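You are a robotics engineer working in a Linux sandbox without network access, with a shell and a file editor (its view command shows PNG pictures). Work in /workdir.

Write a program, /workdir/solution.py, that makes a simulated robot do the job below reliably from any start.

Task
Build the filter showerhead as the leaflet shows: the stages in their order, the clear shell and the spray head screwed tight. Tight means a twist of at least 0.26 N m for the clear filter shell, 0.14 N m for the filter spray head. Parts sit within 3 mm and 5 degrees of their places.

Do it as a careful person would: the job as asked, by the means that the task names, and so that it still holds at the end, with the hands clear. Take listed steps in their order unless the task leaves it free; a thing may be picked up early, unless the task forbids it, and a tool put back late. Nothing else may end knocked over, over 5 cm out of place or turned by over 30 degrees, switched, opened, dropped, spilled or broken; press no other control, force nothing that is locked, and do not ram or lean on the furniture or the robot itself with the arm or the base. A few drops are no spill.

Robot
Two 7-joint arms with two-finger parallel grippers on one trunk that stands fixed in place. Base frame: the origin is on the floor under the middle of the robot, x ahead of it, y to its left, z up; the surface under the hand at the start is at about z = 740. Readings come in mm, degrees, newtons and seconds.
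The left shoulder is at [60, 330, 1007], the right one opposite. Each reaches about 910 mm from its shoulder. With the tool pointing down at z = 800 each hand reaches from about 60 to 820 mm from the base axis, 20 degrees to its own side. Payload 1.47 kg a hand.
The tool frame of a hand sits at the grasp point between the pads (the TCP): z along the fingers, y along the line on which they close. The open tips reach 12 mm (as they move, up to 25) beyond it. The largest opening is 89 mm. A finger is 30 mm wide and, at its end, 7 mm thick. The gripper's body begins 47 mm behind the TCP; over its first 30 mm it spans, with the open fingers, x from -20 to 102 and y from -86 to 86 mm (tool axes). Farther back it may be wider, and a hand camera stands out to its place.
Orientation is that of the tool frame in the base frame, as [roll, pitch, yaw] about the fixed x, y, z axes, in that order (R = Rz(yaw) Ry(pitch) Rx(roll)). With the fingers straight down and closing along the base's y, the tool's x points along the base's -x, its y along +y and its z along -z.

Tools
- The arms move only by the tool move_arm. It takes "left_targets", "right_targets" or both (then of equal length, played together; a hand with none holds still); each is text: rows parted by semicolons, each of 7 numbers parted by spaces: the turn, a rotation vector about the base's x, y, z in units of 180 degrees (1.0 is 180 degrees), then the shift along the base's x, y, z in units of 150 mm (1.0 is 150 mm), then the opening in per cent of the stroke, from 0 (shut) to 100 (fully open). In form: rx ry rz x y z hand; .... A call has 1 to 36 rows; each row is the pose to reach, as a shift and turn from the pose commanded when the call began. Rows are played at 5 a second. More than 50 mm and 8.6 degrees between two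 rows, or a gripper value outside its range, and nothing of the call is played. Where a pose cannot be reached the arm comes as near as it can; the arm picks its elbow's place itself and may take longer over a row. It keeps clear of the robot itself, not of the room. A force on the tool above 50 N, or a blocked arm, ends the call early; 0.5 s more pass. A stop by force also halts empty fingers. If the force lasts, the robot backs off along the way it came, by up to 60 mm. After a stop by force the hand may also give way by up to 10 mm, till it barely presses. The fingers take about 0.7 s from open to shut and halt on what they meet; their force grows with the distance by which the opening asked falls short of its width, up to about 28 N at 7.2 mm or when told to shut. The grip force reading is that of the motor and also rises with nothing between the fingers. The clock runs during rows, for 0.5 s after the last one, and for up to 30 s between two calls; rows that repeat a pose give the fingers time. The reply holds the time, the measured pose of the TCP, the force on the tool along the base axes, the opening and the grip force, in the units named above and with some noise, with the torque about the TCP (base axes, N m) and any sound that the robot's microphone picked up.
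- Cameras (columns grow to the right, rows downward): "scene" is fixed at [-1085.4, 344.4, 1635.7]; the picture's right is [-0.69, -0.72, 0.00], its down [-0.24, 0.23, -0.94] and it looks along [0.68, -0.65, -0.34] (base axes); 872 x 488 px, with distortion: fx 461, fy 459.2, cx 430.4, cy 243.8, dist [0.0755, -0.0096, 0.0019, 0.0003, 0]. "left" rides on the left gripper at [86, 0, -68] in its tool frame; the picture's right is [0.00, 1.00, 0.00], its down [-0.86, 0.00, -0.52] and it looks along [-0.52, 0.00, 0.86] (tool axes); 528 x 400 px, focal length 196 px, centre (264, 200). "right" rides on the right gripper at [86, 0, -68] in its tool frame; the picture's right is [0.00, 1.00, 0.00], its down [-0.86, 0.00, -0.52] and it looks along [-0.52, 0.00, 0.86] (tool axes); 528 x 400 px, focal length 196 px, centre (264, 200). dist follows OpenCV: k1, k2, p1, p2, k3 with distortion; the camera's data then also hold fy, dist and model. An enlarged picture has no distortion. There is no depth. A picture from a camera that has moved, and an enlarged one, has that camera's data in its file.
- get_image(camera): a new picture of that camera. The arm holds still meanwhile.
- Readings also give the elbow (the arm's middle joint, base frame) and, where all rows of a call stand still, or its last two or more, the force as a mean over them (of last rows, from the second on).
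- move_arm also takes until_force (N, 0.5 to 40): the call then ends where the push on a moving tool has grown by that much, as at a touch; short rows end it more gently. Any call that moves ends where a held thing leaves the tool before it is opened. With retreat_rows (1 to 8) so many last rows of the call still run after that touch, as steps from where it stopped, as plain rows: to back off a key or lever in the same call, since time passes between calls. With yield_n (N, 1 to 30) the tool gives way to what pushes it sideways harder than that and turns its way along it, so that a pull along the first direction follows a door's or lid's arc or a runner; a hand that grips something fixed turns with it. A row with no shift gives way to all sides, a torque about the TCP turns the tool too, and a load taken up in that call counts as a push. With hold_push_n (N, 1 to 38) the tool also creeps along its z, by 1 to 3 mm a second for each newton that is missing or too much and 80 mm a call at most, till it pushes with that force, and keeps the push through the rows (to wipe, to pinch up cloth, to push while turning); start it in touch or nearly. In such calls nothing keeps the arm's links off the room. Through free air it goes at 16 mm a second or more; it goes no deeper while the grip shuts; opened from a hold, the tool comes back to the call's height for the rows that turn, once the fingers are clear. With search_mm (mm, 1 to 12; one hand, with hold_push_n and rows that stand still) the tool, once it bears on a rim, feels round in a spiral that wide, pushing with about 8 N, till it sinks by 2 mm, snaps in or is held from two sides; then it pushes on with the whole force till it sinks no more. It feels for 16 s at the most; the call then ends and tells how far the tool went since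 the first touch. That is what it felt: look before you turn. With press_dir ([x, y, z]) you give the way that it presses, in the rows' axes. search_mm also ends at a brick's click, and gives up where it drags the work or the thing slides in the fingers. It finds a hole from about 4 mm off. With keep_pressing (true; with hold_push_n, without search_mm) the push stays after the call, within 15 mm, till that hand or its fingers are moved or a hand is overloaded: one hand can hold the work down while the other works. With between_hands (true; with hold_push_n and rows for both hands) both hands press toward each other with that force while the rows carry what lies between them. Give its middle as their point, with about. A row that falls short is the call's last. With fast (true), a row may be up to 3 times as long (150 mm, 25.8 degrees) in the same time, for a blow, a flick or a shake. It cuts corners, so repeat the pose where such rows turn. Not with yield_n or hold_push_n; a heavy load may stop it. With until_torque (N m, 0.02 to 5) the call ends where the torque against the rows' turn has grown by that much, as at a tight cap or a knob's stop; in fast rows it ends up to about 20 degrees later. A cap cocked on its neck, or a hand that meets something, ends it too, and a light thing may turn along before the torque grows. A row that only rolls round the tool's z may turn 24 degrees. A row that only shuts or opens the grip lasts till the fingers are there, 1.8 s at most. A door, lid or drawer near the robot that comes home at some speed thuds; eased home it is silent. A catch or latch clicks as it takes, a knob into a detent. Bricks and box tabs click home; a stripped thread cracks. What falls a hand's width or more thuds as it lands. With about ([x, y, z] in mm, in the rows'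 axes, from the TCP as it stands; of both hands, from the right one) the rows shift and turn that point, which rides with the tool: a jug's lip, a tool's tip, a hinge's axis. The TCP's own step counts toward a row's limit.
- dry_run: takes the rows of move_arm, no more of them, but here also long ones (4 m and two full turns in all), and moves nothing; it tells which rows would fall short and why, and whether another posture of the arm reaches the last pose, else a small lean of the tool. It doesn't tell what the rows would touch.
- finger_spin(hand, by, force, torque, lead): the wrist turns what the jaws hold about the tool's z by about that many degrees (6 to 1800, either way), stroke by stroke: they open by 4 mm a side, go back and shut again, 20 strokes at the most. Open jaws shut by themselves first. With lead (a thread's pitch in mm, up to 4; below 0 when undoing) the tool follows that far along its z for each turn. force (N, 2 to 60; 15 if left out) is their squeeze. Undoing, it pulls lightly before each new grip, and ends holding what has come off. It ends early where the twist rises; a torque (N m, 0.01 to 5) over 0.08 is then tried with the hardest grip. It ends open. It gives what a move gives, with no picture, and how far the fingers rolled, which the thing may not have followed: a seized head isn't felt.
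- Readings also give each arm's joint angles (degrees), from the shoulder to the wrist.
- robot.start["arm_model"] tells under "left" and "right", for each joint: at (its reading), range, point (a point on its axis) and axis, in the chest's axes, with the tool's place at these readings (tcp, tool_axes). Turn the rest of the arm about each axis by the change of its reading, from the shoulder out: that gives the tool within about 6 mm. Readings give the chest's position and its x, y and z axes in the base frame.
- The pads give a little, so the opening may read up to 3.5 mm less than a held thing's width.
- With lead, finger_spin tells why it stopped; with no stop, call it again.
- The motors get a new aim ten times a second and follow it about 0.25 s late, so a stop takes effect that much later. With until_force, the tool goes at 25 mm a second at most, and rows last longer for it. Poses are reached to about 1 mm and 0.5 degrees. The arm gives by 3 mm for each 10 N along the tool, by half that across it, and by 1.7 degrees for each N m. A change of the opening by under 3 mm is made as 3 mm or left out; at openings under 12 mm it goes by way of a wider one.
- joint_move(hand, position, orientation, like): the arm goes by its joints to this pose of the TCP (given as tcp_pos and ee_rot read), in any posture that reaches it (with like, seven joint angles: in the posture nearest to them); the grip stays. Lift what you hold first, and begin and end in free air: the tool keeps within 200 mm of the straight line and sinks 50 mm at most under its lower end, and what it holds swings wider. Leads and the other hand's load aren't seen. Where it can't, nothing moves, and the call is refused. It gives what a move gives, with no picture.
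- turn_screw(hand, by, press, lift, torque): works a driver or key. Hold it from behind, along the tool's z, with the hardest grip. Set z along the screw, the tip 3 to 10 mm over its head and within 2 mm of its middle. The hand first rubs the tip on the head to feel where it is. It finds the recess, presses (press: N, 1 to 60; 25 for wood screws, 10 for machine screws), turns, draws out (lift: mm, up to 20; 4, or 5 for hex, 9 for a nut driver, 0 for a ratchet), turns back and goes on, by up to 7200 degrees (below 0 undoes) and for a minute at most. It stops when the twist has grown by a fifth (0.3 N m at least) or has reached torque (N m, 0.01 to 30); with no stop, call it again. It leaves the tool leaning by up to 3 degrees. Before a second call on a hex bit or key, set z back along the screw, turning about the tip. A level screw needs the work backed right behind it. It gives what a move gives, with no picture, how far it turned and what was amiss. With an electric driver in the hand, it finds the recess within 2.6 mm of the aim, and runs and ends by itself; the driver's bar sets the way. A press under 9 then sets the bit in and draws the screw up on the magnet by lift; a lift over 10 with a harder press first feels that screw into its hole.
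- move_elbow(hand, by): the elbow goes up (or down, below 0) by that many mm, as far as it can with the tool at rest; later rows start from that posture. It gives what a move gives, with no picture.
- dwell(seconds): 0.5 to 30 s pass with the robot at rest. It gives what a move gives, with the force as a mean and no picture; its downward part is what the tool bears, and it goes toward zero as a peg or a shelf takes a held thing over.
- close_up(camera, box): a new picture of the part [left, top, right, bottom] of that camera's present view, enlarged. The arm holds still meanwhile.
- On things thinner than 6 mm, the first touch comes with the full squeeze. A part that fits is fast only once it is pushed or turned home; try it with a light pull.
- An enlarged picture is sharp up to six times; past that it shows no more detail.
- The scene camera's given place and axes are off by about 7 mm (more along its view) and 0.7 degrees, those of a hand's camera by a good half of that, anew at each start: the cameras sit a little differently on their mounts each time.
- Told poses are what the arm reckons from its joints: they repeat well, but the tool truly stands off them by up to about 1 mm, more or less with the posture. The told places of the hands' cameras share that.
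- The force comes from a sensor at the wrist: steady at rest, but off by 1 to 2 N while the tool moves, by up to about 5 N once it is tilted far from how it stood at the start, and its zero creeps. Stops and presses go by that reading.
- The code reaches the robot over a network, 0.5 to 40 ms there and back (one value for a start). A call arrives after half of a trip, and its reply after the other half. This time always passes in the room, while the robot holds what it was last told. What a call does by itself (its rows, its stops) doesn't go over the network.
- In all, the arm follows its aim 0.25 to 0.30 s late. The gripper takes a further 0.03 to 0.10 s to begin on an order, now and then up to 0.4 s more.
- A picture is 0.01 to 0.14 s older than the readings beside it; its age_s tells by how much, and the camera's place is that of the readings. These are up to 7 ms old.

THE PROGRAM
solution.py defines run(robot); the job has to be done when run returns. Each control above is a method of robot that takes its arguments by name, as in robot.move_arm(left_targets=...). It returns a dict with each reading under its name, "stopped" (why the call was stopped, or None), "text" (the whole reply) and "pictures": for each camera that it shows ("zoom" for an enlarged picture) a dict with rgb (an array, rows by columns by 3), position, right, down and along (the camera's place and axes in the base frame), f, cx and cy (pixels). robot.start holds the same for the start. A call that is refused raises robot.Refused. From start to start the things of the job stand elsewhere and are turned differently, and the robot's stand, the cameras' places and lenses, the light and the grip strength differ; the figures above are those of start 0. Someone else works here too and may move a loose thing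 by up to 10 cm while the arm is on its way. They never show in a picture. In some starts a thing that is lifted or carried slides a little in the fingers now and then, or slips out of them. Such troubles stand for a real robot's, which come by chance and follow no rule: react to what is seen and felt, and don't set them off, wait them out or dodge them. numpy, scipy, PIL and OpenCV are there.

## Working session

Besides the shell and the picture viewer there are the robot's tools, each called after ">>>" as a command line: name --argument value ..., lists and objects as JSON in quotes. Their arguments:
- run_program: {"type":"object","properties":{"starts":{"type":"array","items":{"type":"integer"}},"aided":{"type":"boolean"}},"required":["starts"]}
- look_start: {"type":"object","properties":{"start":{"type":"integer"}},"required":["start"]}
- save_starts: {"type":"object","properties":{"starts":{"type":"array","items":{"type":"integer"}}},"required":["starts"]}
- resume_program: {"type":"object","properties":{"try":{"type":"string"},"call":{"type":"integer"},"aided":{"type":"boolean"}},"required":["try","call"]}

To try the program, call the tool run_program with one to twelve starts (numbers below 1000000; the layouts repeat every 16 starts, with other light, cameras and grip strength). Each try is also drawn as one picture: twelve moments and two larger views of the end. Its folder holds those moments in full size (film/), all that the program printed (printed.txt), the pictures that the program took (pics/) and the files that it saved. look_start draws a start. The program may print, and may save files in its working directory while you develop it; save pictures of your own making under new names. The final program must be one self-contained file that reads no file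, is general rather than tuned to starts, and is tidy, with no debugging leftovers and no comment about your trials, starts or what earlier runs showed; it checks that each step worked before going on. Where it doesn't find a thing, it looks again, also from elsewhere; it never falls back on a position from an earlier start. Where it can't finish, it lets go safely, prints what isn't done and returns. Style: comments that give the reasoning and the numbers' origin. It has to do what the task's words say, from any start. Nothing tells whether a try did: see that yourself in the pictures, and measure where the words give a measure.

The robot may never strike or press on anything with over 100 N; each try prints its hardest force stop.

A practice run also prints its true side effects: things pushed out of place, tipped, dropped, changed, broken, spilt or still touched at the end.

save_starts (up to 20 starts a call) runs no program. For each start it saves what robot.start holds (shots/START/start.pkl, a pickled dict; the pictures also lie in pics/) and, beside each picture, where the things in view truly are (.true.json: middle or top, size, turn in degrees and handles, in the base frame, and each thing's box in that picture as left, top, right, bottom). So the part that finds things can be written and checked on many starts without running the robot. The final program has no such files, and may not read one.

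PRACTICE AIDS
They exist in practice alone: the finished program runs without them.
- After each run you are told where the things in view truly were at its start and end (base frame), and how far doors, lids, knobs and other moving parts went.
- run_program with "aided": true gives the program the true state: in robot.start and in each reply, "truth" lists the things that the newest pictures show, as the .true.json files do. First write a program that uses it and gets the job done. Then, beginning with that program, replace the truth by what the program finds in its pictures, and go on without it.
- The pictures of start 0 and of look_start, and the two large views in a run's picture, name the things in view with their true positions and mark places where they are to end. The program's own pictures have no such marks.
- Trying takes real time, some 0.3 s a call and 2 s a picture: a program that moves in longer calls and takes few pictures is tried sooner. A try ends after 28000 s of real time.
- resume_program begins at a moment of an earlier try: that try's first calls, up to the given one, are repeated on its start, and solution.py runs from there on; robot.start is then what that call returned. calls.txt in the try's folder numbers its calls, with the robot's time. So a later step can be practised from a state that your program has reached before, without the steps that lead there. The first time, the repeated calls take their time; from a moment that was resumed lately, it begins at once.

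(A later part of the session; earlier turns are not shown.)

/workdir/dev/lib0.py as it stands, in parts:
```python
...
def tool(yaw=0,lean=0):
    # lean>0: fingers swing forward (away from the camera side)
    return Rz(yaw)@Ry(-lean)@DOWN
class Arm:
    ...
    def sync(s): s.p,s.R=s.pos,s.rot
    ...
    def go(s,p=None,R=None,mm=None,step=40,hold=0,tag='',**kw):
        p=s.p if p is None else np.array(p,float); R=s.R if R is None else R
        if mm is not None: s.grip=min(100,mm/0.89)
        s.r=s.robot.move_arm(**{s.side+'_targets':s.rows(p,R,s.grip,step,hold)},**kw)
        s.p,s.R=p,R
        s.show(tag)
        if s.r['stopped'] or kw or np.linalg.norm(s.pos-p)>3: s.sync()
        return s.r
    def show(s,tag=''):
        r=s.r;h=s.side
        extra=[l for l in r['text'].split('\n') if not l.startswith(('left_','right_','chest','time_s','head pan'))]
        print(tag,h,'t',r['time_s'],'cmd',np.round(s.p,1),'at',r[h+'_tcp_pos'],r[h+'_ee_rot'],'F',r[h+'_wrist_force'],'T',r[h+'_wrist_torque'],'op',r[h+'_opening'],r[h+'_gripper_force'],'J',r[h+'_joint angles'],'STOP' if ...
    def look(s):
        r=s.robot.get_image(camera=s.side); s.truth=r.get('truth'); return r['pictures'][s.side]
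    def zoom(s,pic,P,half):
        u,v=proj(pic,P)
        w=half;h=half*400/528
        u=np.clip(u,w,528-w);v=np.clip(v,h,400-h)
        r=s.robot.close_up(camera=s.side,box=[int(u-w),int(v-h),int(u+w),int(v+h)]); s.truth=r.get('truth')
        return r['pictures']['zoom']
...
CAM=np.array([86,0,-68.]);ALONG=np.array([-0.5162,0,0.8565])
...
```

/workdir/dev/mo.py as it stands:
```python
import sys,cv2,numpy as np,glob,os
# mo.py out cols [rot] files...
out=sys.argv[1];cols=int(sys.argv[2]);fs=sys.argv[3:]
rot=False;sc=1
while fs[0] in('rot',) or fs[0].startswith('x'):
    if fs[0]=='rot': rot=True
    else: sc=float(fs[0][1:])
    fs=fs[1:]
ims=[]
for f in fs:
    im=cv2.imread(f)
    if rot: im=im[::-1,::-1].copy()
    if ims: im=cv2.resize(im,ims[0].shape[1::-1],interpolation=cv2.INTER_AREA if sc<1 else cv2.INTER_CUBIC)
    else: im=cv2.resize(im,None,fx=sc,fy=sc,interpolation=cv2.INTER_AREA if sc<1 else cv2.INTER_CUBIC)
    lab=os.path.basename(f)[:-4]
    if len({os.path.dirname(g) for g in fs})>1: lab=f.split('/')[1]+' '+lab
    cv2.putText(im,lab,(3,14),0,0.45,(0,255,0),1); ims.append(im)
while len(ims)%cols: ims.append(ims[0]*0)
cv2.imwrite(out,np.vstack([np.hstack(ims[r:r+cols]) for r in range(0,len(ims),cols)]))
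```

```bash
cd /workdir; grep -n -B1 "STOP" runs/005_start1/printed.txt | cut -c1-600; Z=(runs/005_start1/pics/*zoom.png); echo ${#Z[@]}; python3 dev/mo.py dev/a.png 4 rot x0.9 ${Z[0]} ${Z[1]} ${Z[4]} ${Z[7]} ${Z[@]:8}
```

```text
11- right t 21.8 cmd [ 290.  -61. 1000.] at [289.8, -60.9, 1000.0] [-180.0, 0.0, 134.9] F [0.0, -0.4, 0.1] T [0.08, 0.0, 0.01] op 79.5 0.1 J [48.5, -23.7, 0.9, 134.5, 0.4, 69.2, -85.7]   ["right joints allow a turn about the tool's z of: [300.0, -100.0]"]
12: right t 23.5 cmd [290. -61. 808.] at [290.9, -59.7, 823.4] [-179.5, -0.1, 135.0] F [-0.3, -0.5, 1.2] T [0.03, -0.05, 0.0] op 79.5 0.1 J [48.0, -6.5, 1.6, 150.8, 0.5, 36.1, -85.8] STOP stopped in row 5 (right hand): the force on the tool passed its limit at 69 N (the readings are from after the stop); the commanded pose is now the measured one ["right joints allow a turn about the tool's z of: [260.0, -90.0]", 'stops so far: 1, the hardest at 69 N', 'stopped in row 5 (right hand): the force on the tool passed its limit at 69 N (the readings are from after the stop); the commanded pose is no
13: right t 24.9 cmd [290. -61. 788.] at [299.9, -48.5, 824.0] [178.4, -0.1, 135.1] F [0.3, 0.1, 0.4] T [-0.01, 0.04, 0.0] op 79.5 0.0 J [47.6, -5.1, 2.0, 149.9, 0.3, 33.6, -85.7] STOP stopped in row 5 (right hand): the force on the tool passed its limit at 60 N (the readings are from after the stop); the commanded pose is now the measured one ["right joints allow a turn about the tool's z of: [260.0, -90.0]", 'stops so far: 2, the hardest at 69 N', 'stopped in row 5 (right hand): the force on the tool passed its limit at 60 N (the readings are from after the stop); the commanded pose is now t
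--
20- right t 34.6 cmd [ 290.  -61. 1000.] at [289.5, -61.7, 999.2] [179.8, 0.1, 134.8] F [-0.2, 0.0, -1.2] T [0.01, -0.02, 0.0] op 11.9 27.8 J [51.5, -24.1, -1.7, 135.0, -0.9, 68.8, -84.5]   ["right joints allow a turn about the tool's z of: [300.0, -100.0]", 'stops so far: 2, the hardest at 69 N']
21: right t 36.5 cmd [290. -61. 798.] at [289.9, -61.5, 823.2] [-179.7, 0.1, 135.0] F [-0.8, -1.0, 1.0] T [0.0, 0.09, 0.02] op 11.9 27.9 J [50.9, -6.9, -1.5, 151.4, -0.5, 35.8, -85.2] STOP stopped in row 6 (right hand): the force on the tool passed its limit at 81 N (the readings are from after the stop); the commanded pose is now the measured one ["right joints allow a turn about the tool's z of: [260.0, -90.0]", 'stops so far: 3, the hardest at 81 N', 'stopped in row 6 (right hand): the force on the tool passed its limit at 81 N (the readings are from after the stop); the commanded pose is n
22: right t 38.1 cmd [290. -61. 788.] at [290.9, -61.1, 823.3] [-178.9, 0.4, 134.9] F [-2.1, -2.6, 4.0] T [-0.1, 0.03, 0.0] op 11.9 27.8 J [50.6, -6.3, -1.2, 150.5, -0.7, 36.9, -84.9] STOP stopped in row 6 (right hand): the force on the tool passed its limit at 61 N (the readings are from after the stop); the commanded pose is now the measured one ["right joints allow a turn about the tool's z of: [260.0, -90.0]", 'stops so far: 4, the hardest at 81 N', 'stopped in row 6 (right hand): the force on the tool passed its limit at 61 N (the readings are from after the stop); the commanded pose is n
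25
```

View /workdir/dev/a.png

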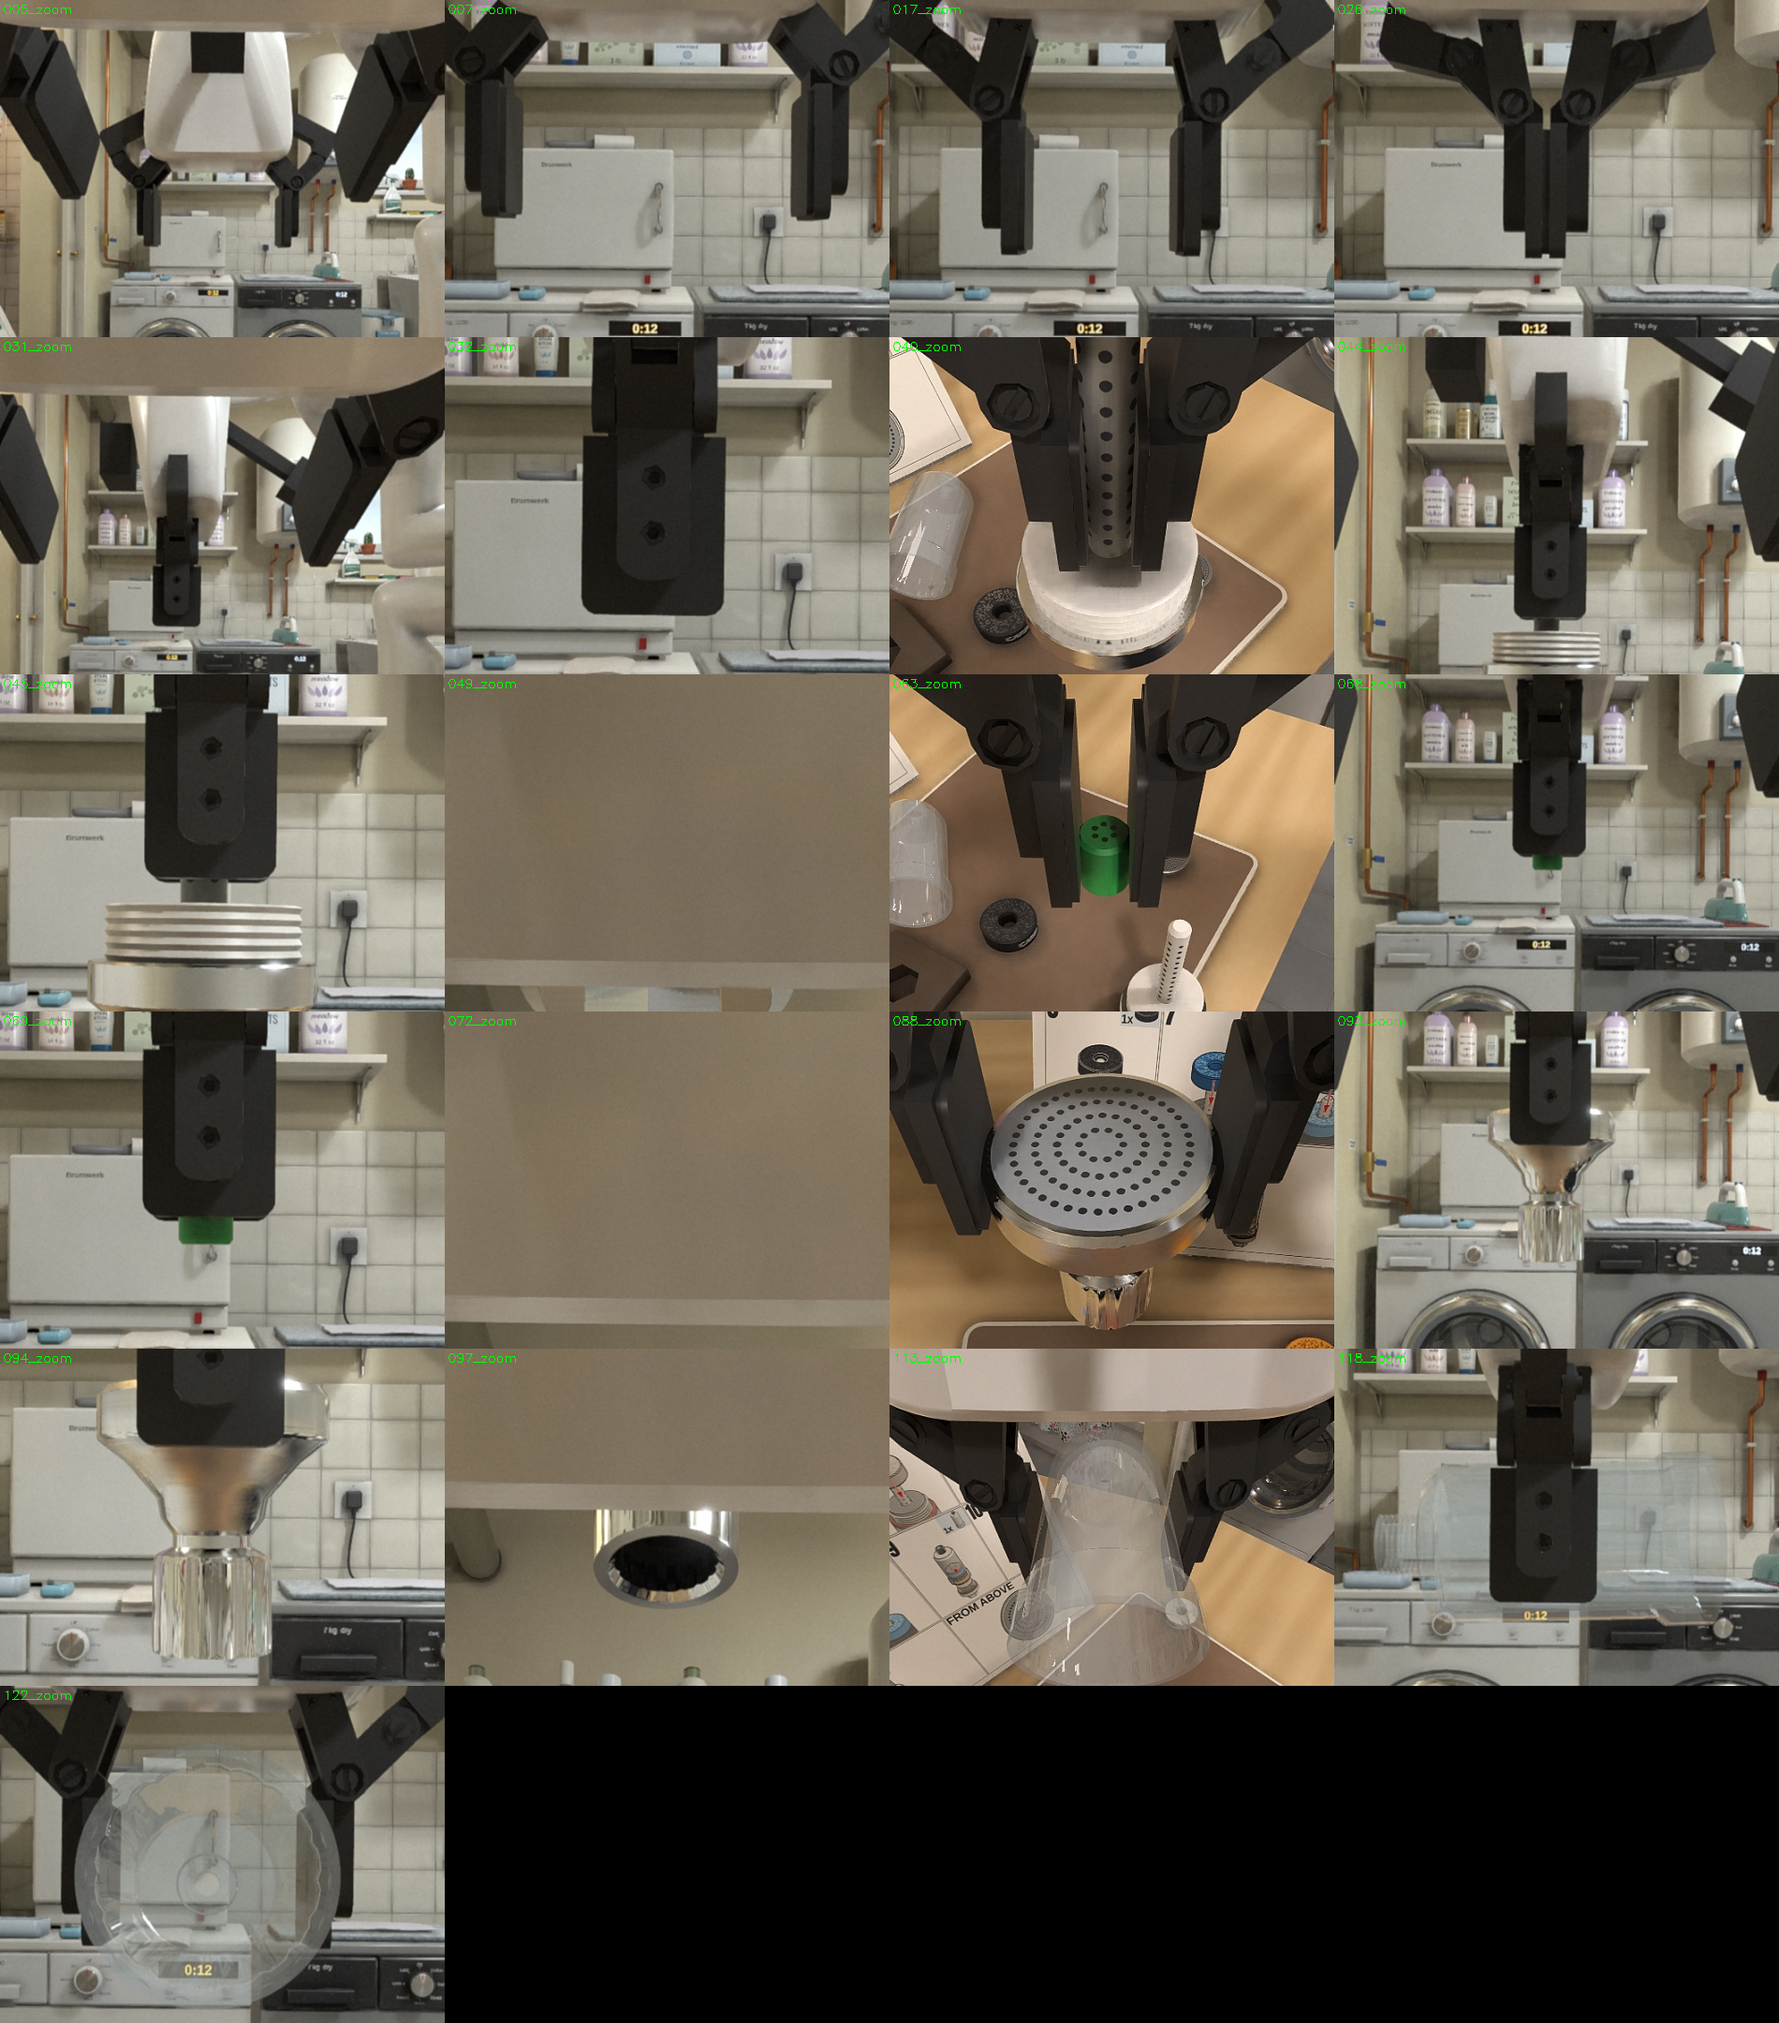

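>>> save_starts --starts '[16,17,18,19,20,21,22,23,24,25,26,27,28,29,30,31,1032,2033,3034,4035]'

```text
shots/16: start.pkl, pics/000_scene.true.json, pics/000_right.true.json, pics/000_left.true.json
shots/17: start.pkl, pics/000_scene.true.json, pics/000_right.true.json, pics/000_left.true.json
shots/18: start.pkl, pics/000_scene.true.json, pics/000_right.true.json, pics/000_left.true.json
shots/19: start.pkl, pics/000_scene.true.json, pics/000_right.true.json, pics/000_left.true.json
shots/20: start.pkl, pics/000_scene.true.json, pics/000_right.true.json, pics/000_left.true.json
shots/21: start.pkl, pics/000_scene.true.json, pics/000_right.true.json, pics/000_left.true.json
shots/22: start.pkl, pics/000_scene.true.json, pics/000_right.true.json, pics/000_left.true.json
shots/23: start.pkl, pics/000_scene.true.json, pics/000_right.true.json, pics/000_left.true.json
shots/24: start.pkl, pics/000_scene.true.json, pics/000_right.true.json, pics/000_left.true.json
shots/25: start.pkl, pics/000_scene.true.json, pics/000_right.true.json, pics/000_left.true.json
shots/26: start.pkl, pics/000_scene.true.json, pics/000_right.true.json, pics/000_left.true.json
shots/27: start.pkl, pics/000_scene.true.json, pics/000_right.true.json, pics/000_left.true.json
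shots/28: start.pkl, pics/000_scene.true.json, pics/000_right.true.json, pics/000_left.true.json
shots/29: start.pkl, pics/000_scene.true.json, pics/000_right.true.json, pics/000_left.true.json
shots/30: start.pkl, pics/000_scene.true.json, pics/000_right.true.json, pics/000_left.true.json
shots/31: start.pkl, pics/000_scene.true.json, pics/000_right.true.json, pics/000_left.true.json
shots/1032: start.pkl, pics/000_scene.true.json, pics/000_right.true.json, pics/000_left.true.json
shots/2033: start.pkl, pics/000_scene.true.json, pics/000_right.true.json, pics/000_left.true.json
shots/3034: start.pkl, pics/000_scene.true.json, pics/000_right.true.json, pics/000_left.true.json
shots/4035: start.pkl, pics/000_scene.true.json, pics/000_right.true.json, pics/000_left.true.json
```

```bash
cd /workdir; cat > dev/cams.py <<'E'
import pickle,numpy as np,glob,json
from scipy.spatial.transform import Rotation as Rot
np.set_printoptions(suppress=True,precision=2)
for i in sorted(int(d.split('/')[1]) for d in glob.glob('shots/*')):
    s=pickle.load(open(f'shots/{i}/start.pkl','rb'))
    o=f'{i} '
    for h in ('left','right'):
        R=Rot.from_euler('xyz',s[h+'_ee_rot'],degrees=True).as_matrix();p=s['pictures'][h]
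        a=R.T@p['along']
        o+=f"{np.round(R.T@(p['position']-s[h+'_tcp_pos']))} pitch {np.degrees(np.arctan2(-a[0],a[2])):.1f} r{R.T@p['right']} f{p['f']} | "
    T={t['name']:t for cam in ('right','left','scene') for t in json.load(open(f'shots/{i}/pics/000_{cam}.true.json'))['things']}
    print(o,T['brown work board']['centre'],T['clear filter shell']['centre'],T['clear filter shell']['yaw'])
E
python3 dev/cams.py
```

```text
0 [ 86.   0. -67.] pitch 31.1 r[-0.  1. -0.] f196.3 | [ 86.   1. -67.] pitch 31.1 r[-0.  1.  0.] f196.3 |  [535.0, -89.0, 752.0] [607.0, -228.0, 776.0] -129.0
1 [ 86.   0. -66.] pitch 31.2 r[0. 1. 0.] f196.3 | [ 87.   1. -67.] pitch 31.2 r[-0.  1.  0.] f196.3 |  [444.0, 10.0, 752.0] [523.0, -97.0, 776.0] -48.0
2 [ 87.   0. -67.] pitch 31.2 r[-0.  1. -0.] f196.3 | [ 87.   1. -67.] pitch 31.2 r[-0.  1. -0.] f196.3 |  [525.0, -145.0, 752.0] [648.0, -291.0, 775.0] 177.0
3 [ 86.   0. -66.] pitch 31.0 r[ 0.  1. -0.] f196.3 | [ 87.   1. -68.] pitch 31.0 r[0. 1. 0.] f196.3 |  [489.0, 14.0, 752.0] [624.0, -130.0, 776.0] 90.0
4 [ 87.   0. -67.] pitch 31.2 r[-0.  1. -0.] f196.3 | [ 87.   0. -67.] pitch 31.2 r[-0.  1. -0.] f196.3 |  [585.0, -64.0, 752.0] [654.0, -200.0, 776.0] -179.0
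5 [ 87.   0. -67.] pitch 31.2 r[ 0.  1. -0.] f196.3 | [ 87.   1. -67.] pitch 31.1 r[0. 1. 0.] f196.3 |  [444.0, -90.0, 752.0] [554.0, -167.0, 776.0] 110.0
6 [ 87.   0. -67.] pitch 31.2 r[ 0.  1. -0.] f196.3 | [ 86.   0. -67.] pitch 31.1 r[0. 1. 0.] f196.3 |  [444.0, -40.0, 752.0] [566.0, -114.0, 776.0] -123.0
7 [ 87.   1. -67.] pitch 31.1 r[-0.  1. -0.] f196.3 | [ 86.   1. -68.] pitch 31.2 r[-0.  1. -0.] f196.3 |  [544.0, -40.0, 752.0] [667.0, -61.0, 776.0] -7.0
8 [ 87.   0. -67.] pitch 31.2 r[-0.  1. -0.] f196.3 | [ 87.   1. -68.] pitch 31.1 r[ 0.  1. -0.] f196.3 |  [394.0, -40.0, 752.0] [505.0, -50.0, 776.0] -70.0
9 [ 87.   0. -67.] pitch 31.1 r[-0.  1.  0.] f196.3 | [ 86.   1. -67.] pitch 31.1 r[-0.  1. -0.] f196.3 |  [526.0, 53.0, 752.0] [646.0, 4.0, 776.0] 120.0
10 [ 87.   0. -67.] pitch 31.2 r[-0.  1.  0.] f196.3 | [ 87.   1. -67.] pitch 31.2 r[0. 1. 0.] f196.3 |  [494.0, 60.0, 752.0] [627.0, 44.0, 776.0] 65.0
11 [ 87.   0. -67.] pitch 31.1 r[0. 1. 0.] f196.3 | [ 87.   1. -67.] pitch 31.1 r[0. 1. 0.] f196.3 |  [444.0, -40.0, 752.0] [546.0, -24.0, 776.0] 90.0
12 [ 87.   0. -66.] pitch 31.2 r[-0.  1.  0.] f196.3 | [ 87.   1. -68.] pitch 31.1 r[-0.  1. -0.] f196.3 |  [585.0, -68.0, 752.0] [666.0, -115.0, 776.0] 41.0
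13 [ 87.   0. -67.] pitch 31.1 r[ 0.  1. -0.] f196.3 | [ 87.   1. -67.] pitch 31.2 r[ 0.  1. -0.] f196.3 |  [394.0, 60.0, 752.0] [448.0, -43.0, 776.0] 165.0
14 [ 87.   0. -67.] pitch 31.2 r[-0.  1. -0.] f196.3 | [ 87.   1. -68.] pitch 31.2 r[-0.  1.  0.] f196.3 |  [491.0, -41.0, 752.0] [613.0, -147.0, 776.0] 121.0
15 [ 87.   0. -67.] pitch 31.1 r[-0.  1. -0.] f196.3 | [ 86.   1. -68.] pitch 31.1 r[-0.  1.  0.] f196.3 |  [394.0, 10.0, 752.0] [496.0, 42.0, 776.0] 146.0
16 [ 87.   0. -67.] pitch 31.1 r[ 0.  1. -0.] f196.3 | [ 87.   1. -67.] pitch 31.2 r[ 0.  1. -0.] f196.3 |  [535.0, -89.0, 752.0] [607.0, -228.0, 776.0] -129.0
17 [ 87.   0. -67.] pitch 31.1 r[0. 1. 0.] f196.3 | [ 87.   1. -68.] pitch 31.1 r[0. 1. 0.] f196.3 |  [444.0, 10.0, 752.0] [523.0, -97.0, 776.0] -48.0
18 [ 86.   0. -67.] pitch 31.2 r[-0.  1. -0.] f196.3 | [ 87.   1. -68.] pitch 31.2 r[-0.  1. -0.] f196.3 |  [525.0, -145.0, 752.0] [648.0, -291.0, 775.0] 177.0
19 [ 87.   0. -66.] pitch 31.1 r[ 0.  1. -0.] f196.3 | [ 87.   1. -67.] pitch 31.0 r[ 0.  1. -0.] f196.3 |  [489.0, 14.0, 752.0] [624.0, -130.0, 776.0] 90.0
20 [ 87.   0. -67.] pitch 31.2 r[-0.  1.  0.] f196.3 | [ 87.   1. -68.] pitch 31.2 r[-0.  1. -0.] f196.3 |  [585.0, -64.0, 752.0] [654.0, -200.0, 776.0] -179.0
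21 [ 87.   0. -67.] pitch 31.1 r[0. 1. 0.] f196.3 | [ 87.   1. -68.] pitch 31.1 r[-0.  1. -0.] f196.3 |  [444.0, -90.0, 752.0] [554.0, -167.0, 776.0] 110.0
22 [ 86.   0. -67.] pitch 31.2 r[ 0.  1. -0.] f196.3 | [ 87.   1. -68.] pitch 31.2 r[ 0.  1. -0.] f196.3 |  [444.0, -40.0, 752.0] [566.0, -114.0, 776.0] -123.0
23 [ 87.   0. -66.] pitch 31.2 r[-0.  1. -0.] f196.3 | [ 87.   1. -67.] pitch 31.2 r[-0.  1. -0.] f196.3 |  [544.0, -40.0, 752.0] [667.0, -61.0, 776.0] -7.0
24 [ 87.   0. -67.] pitch 31.2 r[-0.  1. -0.] f196.3 | [ 87.   1. -68.] pitch 31.2 r[-0.  1.  0.] f196.3 |  [394.0, -40.0, 752.0] [505.0, -50.0, 776.0] -70.0
25 [ 87.   1. -67.] pitch 31.1 r[0. 1. 0.] f196.3 | [ 87.   1. -68.] pitch 31.2 r[-0.  1.  0.] f196.3 |  [526.0, 53.0, 752.0] [646.0, 4.0, 776.0] 120.0
26 [ 87.   1. -67.] pitch 31.1 r[-0.  1.  0.] f196.3 | [ 87.   1. -67.] pitch 31.1 r[-0.  1.  0.] f196.3 |  [494.0, 60.0, 752.0] [627.0, 44.0, 776.0] 65.0
27 [ 87.   0. -67.] pitch 31.2 r[-0.  1. -0.] f196.3 | [ 86.   1. -67.] pitch 31.1 r[-0.  1.  0.] f196.3 |  [444.0, -40.0, 752.0] [546.0, -24.0, 776.0] 90.0
28 [ 86.   0. -66.] pitch 31.1 r[ 0.  1. -0.] f196.3 | [ 87.   1. -67.] pitch 31.1 r[0. 1. 0.] f196.3 |  [585.0, -68.0, 752.0] [666.0, -115.0, 776.0] 41.0
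29 [ 87.   1. -67.] pitch 31.1 r[-0.  1. -0.] f196.3 | [ 86.   1. -68.] pitch 31.1 r[0. 1. 0.] f196.3 |  [394.0, 60.0, 752.0] [448.0, -43.0, 776.0] 165.0
30 [ 86.   0. -67.] pitch 31.2 r[0. 1. 0.] f196.3 | [ 87.   1. -68.] pitch 31.2 r[0. 1. 0.] f196.3 |  [491.0, -41.0, 752.0] [613.0, -147.0, 776.0] 121.0
31 [ 87.   0. -67.] pitch 31.2 r[-0.  1. -0.] f196.3 | [ 86.   1. -67.] pitch 31.1 r[-0.  1. -0.] f196.3 |  [394.0, 10.0, 752.0] [496.0, 42.0, 776.0] 146.0
1032 [ 87.   0. -67.] pitch 31.1 r[-0.  1.  0.] f196.3 | [ 87.   1. -68.] pitch 31.1 r[0. 1. 0.] f196.3 |  [394.0, -40.0, 752.0] [505.0, -50.0, 776.0] -70.0
2033 [ 87.   0. -67.] pitch 31.2 r[ 0.  1. -0.] f196.3 | [ 87.   1. -67.] pitch 31.2 r[ 0.  1. -0.] f196.3 |  [444.0, 10.0, 752.0] [523.0, -97.0, 776.0] -48.0
3034 [ 86.   0. -67.] pitch 31.1 r[-0.  1. -0.] f196.3 | [ 87.   1. -67.] pitch 31.1 r[ 0.  1. -0.] f196.3 |  [494.0, 60.0, 752.0] [627.0, 44.0, 776.0] 65.0
4035 [ 86.   0. -67.] pitch 31.2 r[0. 1. 0.] f196.3 | [ 87.   1. -67.] pitch 31.2 r[ 0.  1. -0.] f196.3 |  [489.0, 14.0, 752.0] [624.0, -130.0, 776.0] 90.0
```

```bash
cd /workdir; cat > dev/util.py <<'E'
import json,cv2,numpy as np
def load(f):
    if f.endswith('.png'): f=f[:-4]
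    p={k:(np.array(v) if isinstance(v,list) else v) for k,v in json.load(open(f+'.json')).items()}
    p['rgb']=cv2.imread(f+'.png')[:,:,::-1].copy(); return p
def proj(pic,P):
    d=np.asarray(P,float)-pic['position']; z=d@pic['along']
    return np.stack([pic['cx']+pic['f']*(d@pic['right'])/z,pic['cy']+pic['f']*(d@pic['down'])/z],-1)
def ortho(pic,O,U,V,ur,vr,s=10,grid=10,gain=1):
    u=np.arange(ur[0],ur[1],1/s);v=np.arange(vr[1],vr[0],-1/s)
    P=np.array(O,float)+u[None,:,None]*np.array(U,float)+v[:,None,None]*np.array(V,float)
    q=(proj(pic,P)-0.5).astype(np.float32)
    im=cv2.remap(pic['rgb'][:,:,::-1],q[...,0],q[...,1],cv2.INTER_CUBIC)
    im=np.clip(im*float(gain),0,255).astype(np.uint8)
    o=im.copy()
    for a in range(int(np.ceil(ur[0]/grid))*grid,int(ur[1])+1,grid):
        x=int(round((a-ur[0])*s));cv2.line(o,(x,0),(x,im.shape[0]),(0,255,0),1);cv2.putText(im,str(a),(x+2,12),0,.4,(0,0,255),1);cv2.putText(o,str(a),(x+2,12),0,.4,(0,0,255),1)
    for a in range(int(np.ceil(vr[0]/grid))*grid,int(vr[1])+1,grid):
        y=int(round((vr[1]-a)*s));cv2.line(o,(0,y),(im.shape[1],y),(0,255,0),1);cv2.putText(im,str(a),(0,y-2),0,.4,(0,0,255),1);cv2.putText(o,str(a),(0,y-2),0,.4,(0,0,255),1)
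    return cv2.addWeighted(im,.7,o,.3,0)
E
cat > dev/t1.py <<'E'
from util import *
d='../runs/005_start1/pics/'
ims=[ortho(load(d+n+'_zoom'),[450,-20,z],[1,0,0],[0,0,1],(-35,35),vr,9) for n,z,vr in (('045',1020,(-75,5)),('094',1020,(-80,0)),('032',1000,(-35,45)))]
cv2.imwrite('a.png',np.hstack(ims))
E
cd dev; python3 t1.py;  grep -o "'name': 'shower filter base', 'centre': \[4[^}]*}\|'name': 'filter spray head', 'centre': \[4[^}]*}\|'name': 'flow restrictor', 'centre': \[4[^}]*}" ../runs/005_start1/printed.txt; grep -o "op [0-9.]* 2[0-9.]*" ../runs/005_start1/printed.txt | cut -d' ' -f2| sort | uniq -c; head -9 ../runs/005_start1/printed.txt | grep -o "op [0-9.]* [0-9.]*"
```

```text
'name': 'shower filter base', 'centre': [451.0, -20.0, 1005.0], 'size': [58.0, 58.0, 122.0], 'yaw': -65.0, 'tilt': 0, 'foot_top_z': [944.0, 1066.0]}
'name': 'flow restrictor', 'centre': [451.0, -19.0, 997.0], 'size': [14.0, 14.0, 18.0], 'yaw': -58.0, 'tilt': 0, 'foot_top_z': [988.0, 1006.0]}
'name': 'filter spray head', 'centre': [450.0, -19.0, 982.0], 'size': [58.0, 58.0, 65.0], 'yaw': 16.0, 'tilt': 1, 'foot_top_z': [949.0, 1015.0]}
      1 0.0
      7 11.9
      7 13.6
      7 53.9
      7 57.7
op 88.7 0.0
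op 88.7 0.0
op 88.7 0.1
op 69.9 0.1
op 58.0 0.0
op 44.7 0.0
op 29.9 0.1
op 13.9 0.1
op 0.0 22.3
```

View /workdir/dev/a.png

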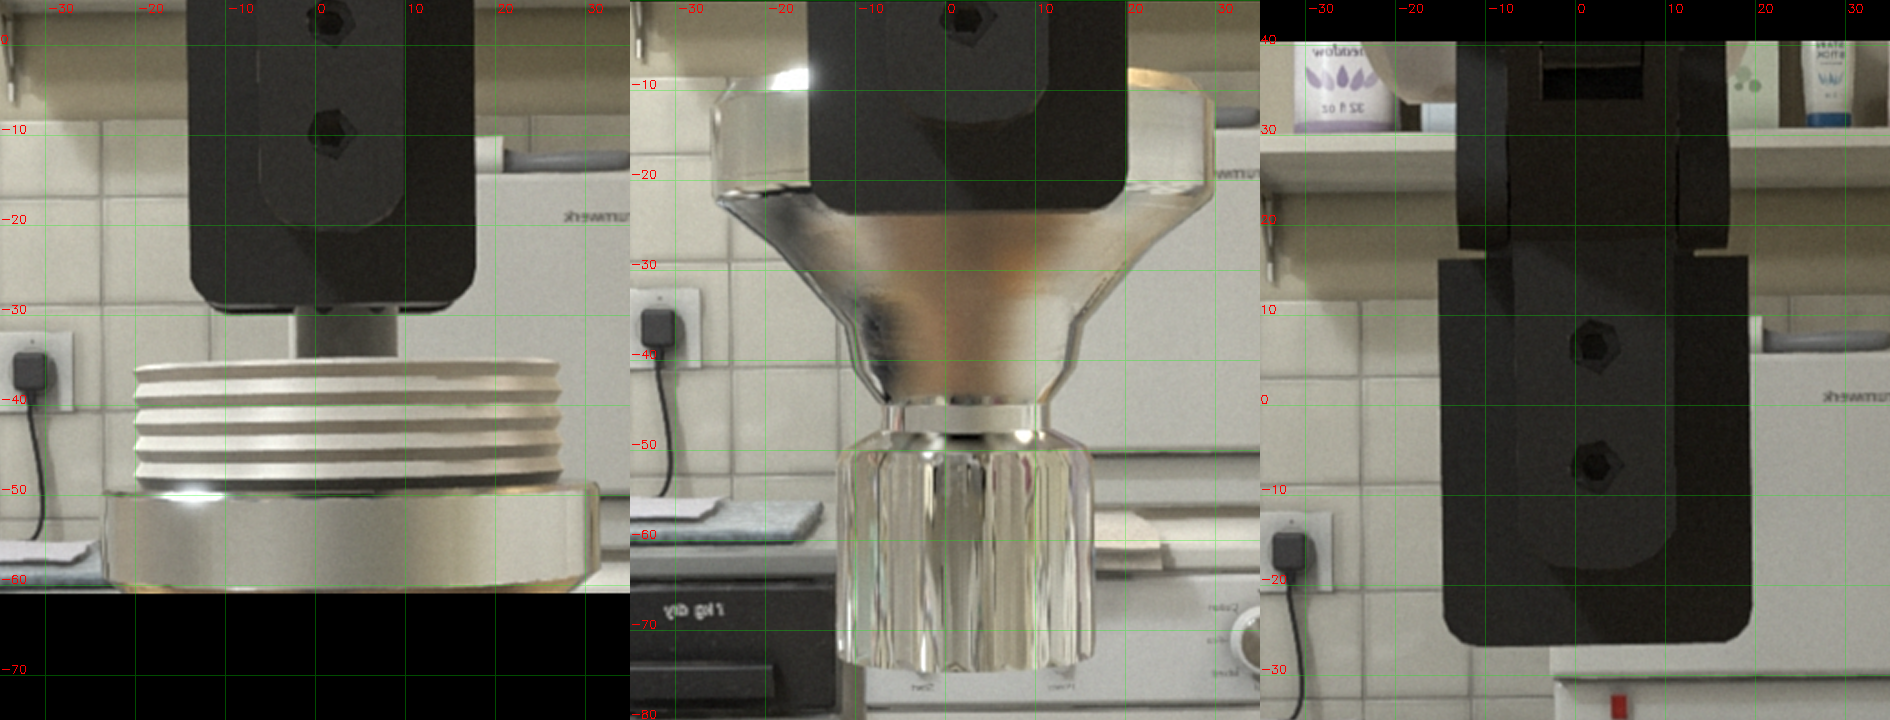

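```bash
cd /workdir
cat dev/lib0.py > solution.py; cat >> solution.py <<'E'
def off_pose(P,d,R,ax,ay):
    right=np.array([0,1.,0]);down=np.array([-0.8565,0,-0.5162])
    v=ALONG+right*np.tan(np.radians(ax))+down*np.tan(np.radians(ay)); v/=np.linalg.norm(v)
    return np.asarray(P,float)-R@(CAM+v*d)
def run(robot):
    T={}
    for t in robot.start['truth']: T.setdefault(t['name'].replace('filter ','').split()[0],[]).append(np.array(t['centre']))
    B=T['brown'][0]; S=np.array([B[0]+25,B[1],764])
    arms={h:Arm(robot,h) for h in ('left','right')}
    def home(a):
        s=1 if a.side=='left' else -1
        R=tool(s*90)
        a.r=robot.joint_move(hand=a.side,position=[380,s*330,1050],orientation=list(Rot.from_matrix(R).as_euler('xyz',degrees=True)),like=[0,-20,0,120,0,80,-90]); a.sync(); a.show('home')
    for a in arms.values(): home(a)
    out=[]
    def shot(a,name,P,hd,lean,d,ax,ay,size):
        s=1 if a.side=='left' else -1
        R=tool(s*hd,lean); q=off_pose(P,d,R,ax,ay)
        while q[2]<895: d+=5; q=off_pose(P,d,R,ax,ay)
        a.go(q,R,hold=1)
        R=a.rot;c=a.pos+R@CAM
        pic=dict(position=c,right=R@[0,1,0],down=R@[-0.8565,0,-0.5162],along=R@ALONG,f=196.3,cx=264,cy=200)
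        z=a.zoom(pic,P,max(44,size*196.3/((P-c)@pic['along'])*1.32))
        out.append(dict(name=name,side=a.side,P=P,pic=z,tcp=a.pos,R=a.rot,J=a.r[a.side+'_joint angles']))
        if len(out)%5==1: out[-1]['full']=a.look()
    for a in arms.values():
        for v in ((0,0,240,0,0),(45,-15,400,30,-20),(90,0,240,0,0),(90,-30,400,0,0),(90,-30,250,0,0),(90,10,250,0,-35),(135,-20,260,35,0),(135,-20,260,-35,0),(180,-20,240,0,0),(180,-10,400,0,-20),(225,0,240,0,0),(270,0,240,0,0)):
            shot(a,'socket',S,*v,60)
        for name in (('housing','steel','copper','mineral','spray') if a.side=='left' else ('steel','cotton','carbon','flow','shower','clear')):
            P=sorted(T[name],key=lambda p:p[1])[-1 if a.side=='left' else 0]
            for v in ((270,15,200,0,0),(180,-30,200,0,0),(90,15,200,0,0),(20,10,200,0,0)):
                shot(a,name,P,*v,80 if name in('shower','clear') else 45)
        home(a)
    pickle.dump(out,open('views.pkl','wb'))
E
```

```text
(no output)
```

>>> run_program --starts '[1,6]' --aided true

```text
start 1: the program ran to its end; ended at 180 s after 154 calls; force stops 0; side effects: none; picture: runs/007_start1/film.png
truly, at the start (base frame, mm): shower filter base middle [290.0, -61.0, 809.0], turned -109.0 degrees; filter housing seal middle [359.0, 134.0, 757.0], turned -90.0 degrees; steel filter screen middle [359.0, 225.0, 758.0], turned -90.0 degrees; cotton filter stage middle [530.0, -254.0, 755.0], turned -17.0 degrees; copper filter stage middle [560.0, 23.0, 755.0], turned 51.0 degrees; carbon filter stage middle [434.0, -77.0, 755.0], turned 95.0 degrees; mineral filter stage middle [415.0, 302.0, 747.0], turned -29.0 degrees; steel filter screen middle [359.0, -205.0, 758.0], turned -90.0 degrees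; flow restrictor middle [298.0, 3.0, 757.0], turned -118.0 degrees; clear filter shell middle [523.0, -97.0, 776.0], turned -48.0 degrees; filter spray head middle [518.0, 167.0, 780.0], turned 16.0 degrees; brown work board middle [444.0, 10.0, 752.0], turned -90.0 degrees
truly, at the end (base frame, mm): shower filter base middle [290.0, -61.0, 809.0], turned -109.0 degrees; filter housing seal middle [359.0, 134.0, 757.0], turned -90.0 degrees; steel filter screen middle [359.0, 225.0, 758.0], turned -90.0 degrees; cotton filter stage middle [530.0, -254.0, 755.0], turned -17.0 degrees; copper filter stage middle [560.0, 23.0, 755.0], turned 51.0 degrees; carbon filter stage middle [434.0, -77.0, 755.0], turned 95.0 degrees; mineral filter stage middle [415.0, 302.0, 747.0], turned -29.0 degrees; steel filter screen middle [359.0, -205.0, 758.0], turned -90.0 degrees; flow restrictor middle [298.0, 3.0, 757.0], turned -118.0 degrees; clear filter shell middle [523.0, -97.0, 776.0], turned -48.0 degrees; filter spray head middle [518.0, 167.0, 780.0], turned 16.0 degrees; brown work board middle [444.0, 10.0, 752.0], turned -90.0 degrees
35.0, -115.7, -57.9, 151.1, -79.0, 116.1, -175.4]   ['right hand out of reach, approached as far as the arm can: row 2 (row 2: joint 2, 7 at its end (1 is at the shoulder); short by 3.0 mm and 7.0 degrees)', "right joints allow a turn about the tool's z of: [360.0, 0.0]"]
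 right t 161.8 cmd [290.  -17.6 904.3] at [285.4, -99.6, 905.6] [-177.5, 11.8, -82.3] F [0.2, 0.2, -0.1] T [-0.01, 0.04, 0.0] op 88.7 0.0 J [135.3, -115.4, -57.8, 151.0, -78.7, 116.0, -175.6]   ['right hand out of reach, approached as far as the arm can: row 1 (row 1: joint 2, 7 at its end (1 is at the shoulder); short by 3.0 mm and 8.0 degrees)', "right joints allow a turn about the tool's z of: [360.0, 0.0]"]
 right t 165.6 cmd [257.2 -49.1 907.7] at [257.4, -48.8, 907.1] [-179.9, 10.0, 159.8] F [-0.2, -0.4, 0.4] T [0.07, -0.02, 0.02] op 88.7 0.0 J [143.7, -69.6, -64.7, 142.9, -65.5, 94.5, -49.2]   ["right joints allow a turn about the tool's z of: [250.0, -130.0]"]
 right t 168.5 cmd [ 523.  -165.6  895.6] at [470.5, -143.2, 898.0] [179.3, 14.0, -112.0] F [-0.1, 0.3, 0.7] T [-0.05, 0.0, -0.01] op 88.7 0.1 J [124.9, -102.1, -66.9, 129.4, -85.4, 101.4, -175.2]   ['right hand out of reach, approached as far as the arm can: row 12 (row 12: joint 7 at its end (1 is at the shoulder); short by 16.0 mm and 6.0 degrees)', "right joints allow a turn about the tool's z of: [350.0, 0.0]"]
 right t 169.3 cmd [486.7 -97.  899.1] at [470.6, -142.4, 897.8] [179.3, 14.1, -111.5] F [0.1, 0.6, 0.5] T [-0.08, 0.03, 0.0] op 88.7 0.0 J [128.6, -109.4, -63.0, 129.3, -89.6, 108.7, -175.4]   ['right hand out of reach, approached as far as the arm can: row 1 (row 1: joint 7 at its end (1 is at the shoulder); short by 3.0 mm and 7.0 degrees)', "right joints allow a turn about the tool's z of: [350.0, 0.0]"]
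 right t 174.1 cmd [523.  -28.4 895.6] at [523.2, -28.7, 895.4] [-179.8, 14.7, 89.8] F [-0.4, -0.1, 0.4] T [0.02, -0.04, 0.01] op 88.7 0.0 J [167.2, -78.3, -79.9, 86.6, -82.4, 114.8, -14.9]   ["right joints allow a turn about the tool's z of: [190.0, -160.0]"]
 right t 176.7 cmd [471.7 -78.3 897.3] at [471.4, -77.6, 897.1] [-179.8, 9.8, 160.2] F [-0.4, -0.3, 0.3] T [0.06, -0.03, 0.01] op 88.7 0.0 J [144.3, -86.4, -71.2, 119.6, -87.2, 107.1, -76.8]   ["right joints allow a turn about the tool's z of: [250.0, -90.0]"]
home right t 180.1 cmd [ 380.5 -330.3 1050.1] at [380.5, -330.3, 1050.1] [179.9, -0.1, 90.2] F [0.2, 0.3, 0.3] T [-0.05, 0.05, 0.0] op 88.7 0.1 J [7.0, -31.4, -5.5, 132.0, -2.8, 79.2, -87.4]   []

start 6: the program ran to its end; ended at 177 s after 154 calls; force stops 0; side effects: none; picture: runs/007_start6/film.png
truly, at the start (base frame, mm): shower filter base middle [340.0, 6.0, 809.0], turned -81.0 degrees; filter housing seal middle [359.0, 84.0, 757.0], turned -90.0 degrees; steel filter screen middle [359.0, 175.0, 758.0], turned -90.0 degrees; cotton filter stage middle [578.0, -199.0, 755.0], turned -50.0 degrees; copper filter stage middle [507.0, 267.0, 747.0], turned 11.0 degrees; carbon filter stage middle [386.0, -134.0, 755.0], turned 153.0 degrees; mineral filter stage middle [477.0, 158.0, 755.0], turned 78.0 degrees; steel filter screen middle [359.0, -255.0, 758.0], turned -90.0 degrees; flow restrictor middle [438.0, -137.0, 757.0], turned -26.0 degrees; clear filter shell middle [566.0, -114.0, 776.0], turned -123.0 degrees; filter spray head middle [586.0, 222.0, 780.0], turned -98.0 degrees; brown work board middle [444.0, -40.0, 752.0], turned -90.0 degrees; shower filter leaflet middle [749.0, -10.0, 873.0],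 turned -93.0 degrees
truly, at the end (base frame, mm): shower filter base middle [340.0, 6.0, 809.0], turned -81.0 degrees; filter housing seal middle [359.0, 84.0, 757.0], turned -90.0 degrees; steel filter screen middle [359.0, 175.0, 758.0], turned -90.0 degrees; cotton filter stage middle [578.0, -199.0, 755.0], turned -50.0 degrees; copper filter stage middle [507.0, 267.0, 747.0], turned 11.0 degrees; carbon filter stage middle [386.0, -134.0, 755.0], turned 153.0 degrees; mineral filter stage middle [477.0, 158.0, 755.0], turned 78.0 degrees; steel filter screen middle [359.0, -255.0, 758.0], turned -90.0 degrees; flow restrictor middle [438.0, -137.0, 757.0], turned -26.0 degrees; clear filter shell middle [566.0, -114.0, 776.0], turned -123.0 degrees; filter spray head middle [586.0, 222.0, 780.0], turned -98.0 degrees; brown work board middle [444.0, -40.0, 752.0], turned -90.0 degrees
truly, parts that move: left sliding door slides from 0 (shut) to 519 (open) mm: 519 at the start, 519 to 519 on the way, 519 at the end
nd (1 is at the shoulder); short by 6.0 mm and 8.0 degrees)', "right joints allow a turn about the tool's z of: [350.0, 0.0]"]
 right t 162.0 cmd [749.   33.4 968.3] at [688.4, -20.4, 956.6] [179.8, 13.9, 163.9] F [0.4, -0.8, 0.2] T [0.1, 0.03, 0.04] op 88.8 0.1 J [175.3, -69.6, -90.9, 59.0, -85.1, 94.9, -110.0]   ['right hand out of reach, approached as far as the arm can: row 10 (row 10: joint 1 at its end (1 is at the shoulder); short by 6.0 mm and 5.0 degrees)', "right joints allow a turn about the tool's z of: [280.0, -60.0]"]
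 right t 162.8 cmd [716.2   1.9 971.7] at [688.5, -20.5, 956.7] [179.8, 13.9, 164.0] F [0.0, -0.4, 0.5] T [0.06, 0.01, 0.02] op 88.8 0.1 J [175.2, -69.6, -90.8, 59.0, -85.1, 94.9, -110.0]   ['right hand out of reach, approached as far as the arm can: row 1 (row 1: joint 1 at its end (1 is at the shoulder); short by 39.0 mm and 6.0 degrees)', "right joints allow a turn about the tool's z of: [280.0, -60.0]"]
 right t 165.4 cmd [ 566.  -182.6  895.6] at [605.4, -130.6, 915.7] [179.6, 14.8, -123.9] F [-0.1, -0.5, -0.9] T [0.07, -0.05, 0.03] op 88.8 0.0 J [138.7, -93.7, -68.6, 102.6, -89.8, 96.9, -175.6]   ['right hand out of reach, approached as far as the arm can: row 10 (row 10: joint 7 at its end (1 is at the shoulder); short by 7.0 mm and 4.0 degrees)', "right joints allow a turn about the tool's z of: [350.0, 0.0]"]
 right t 166.2 cmd [ 529.7 -114.   899.1] at [605.6, -131.0, 915.6] [179.6, 14.6, -124.0] F [-0.1, -0.3, 0.1] T [0.04, -0.02, 0.02] op 88.8 0.0 J [138.7, -93.6, -68.6, 102.5, -89.8, 97.0, -175.5]   ['right hand out of reach, approached as far as the arm can: row 1 (row 1: joint 7 at its end (1 is at the shoulder); short by 5.0 mm and 8.0 degrees)', "right joints allow a turn about the tool's z of: [350.0, 0.0]"]
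 right t 170.8 cmd [566.  -45.4 895.6] at [565.7, -44.7, 894.7] [-179.9, 14.9, 89.9] F [0.2, -0.4, 0.2] T [0.05, 0.01, 0.0] op 88.8 0.1 J [169.2, -81.7, -77.3, 79.2, -89.6, 118.0, -21.8]   ["right joints allow a turn about the tool's z of: [200.0, -150.0]"]
 right t 173.3 cmd [514.7 -95.3 897.3] at [514.3, -94.9, 896.7] [-179.9, 10.1, 159.8] F [0.3, -0.2, 0.2] T [0.04, 0.04, 0.01] op 88.8 0.0 J [144.5, -89.4, -70.5, 114.4, -91.6, 109.0, -82.7]   ["right joints allow a turn about the tool's z of: [260.0, -90.0]"]
home right t 176.8 cmd [ 380.2 -329.8 1049.9] at [380.2, -329.8, 1049.9] [-179.9, -0.1, 89.8] F [0.2, -0.3, 0.3] T [0.06, 0.01, 0.01] op 88.8 0.1 J [7.2, -31.2, -5.6, 131.8, -2.8, 79.4, -86.9]   []
```

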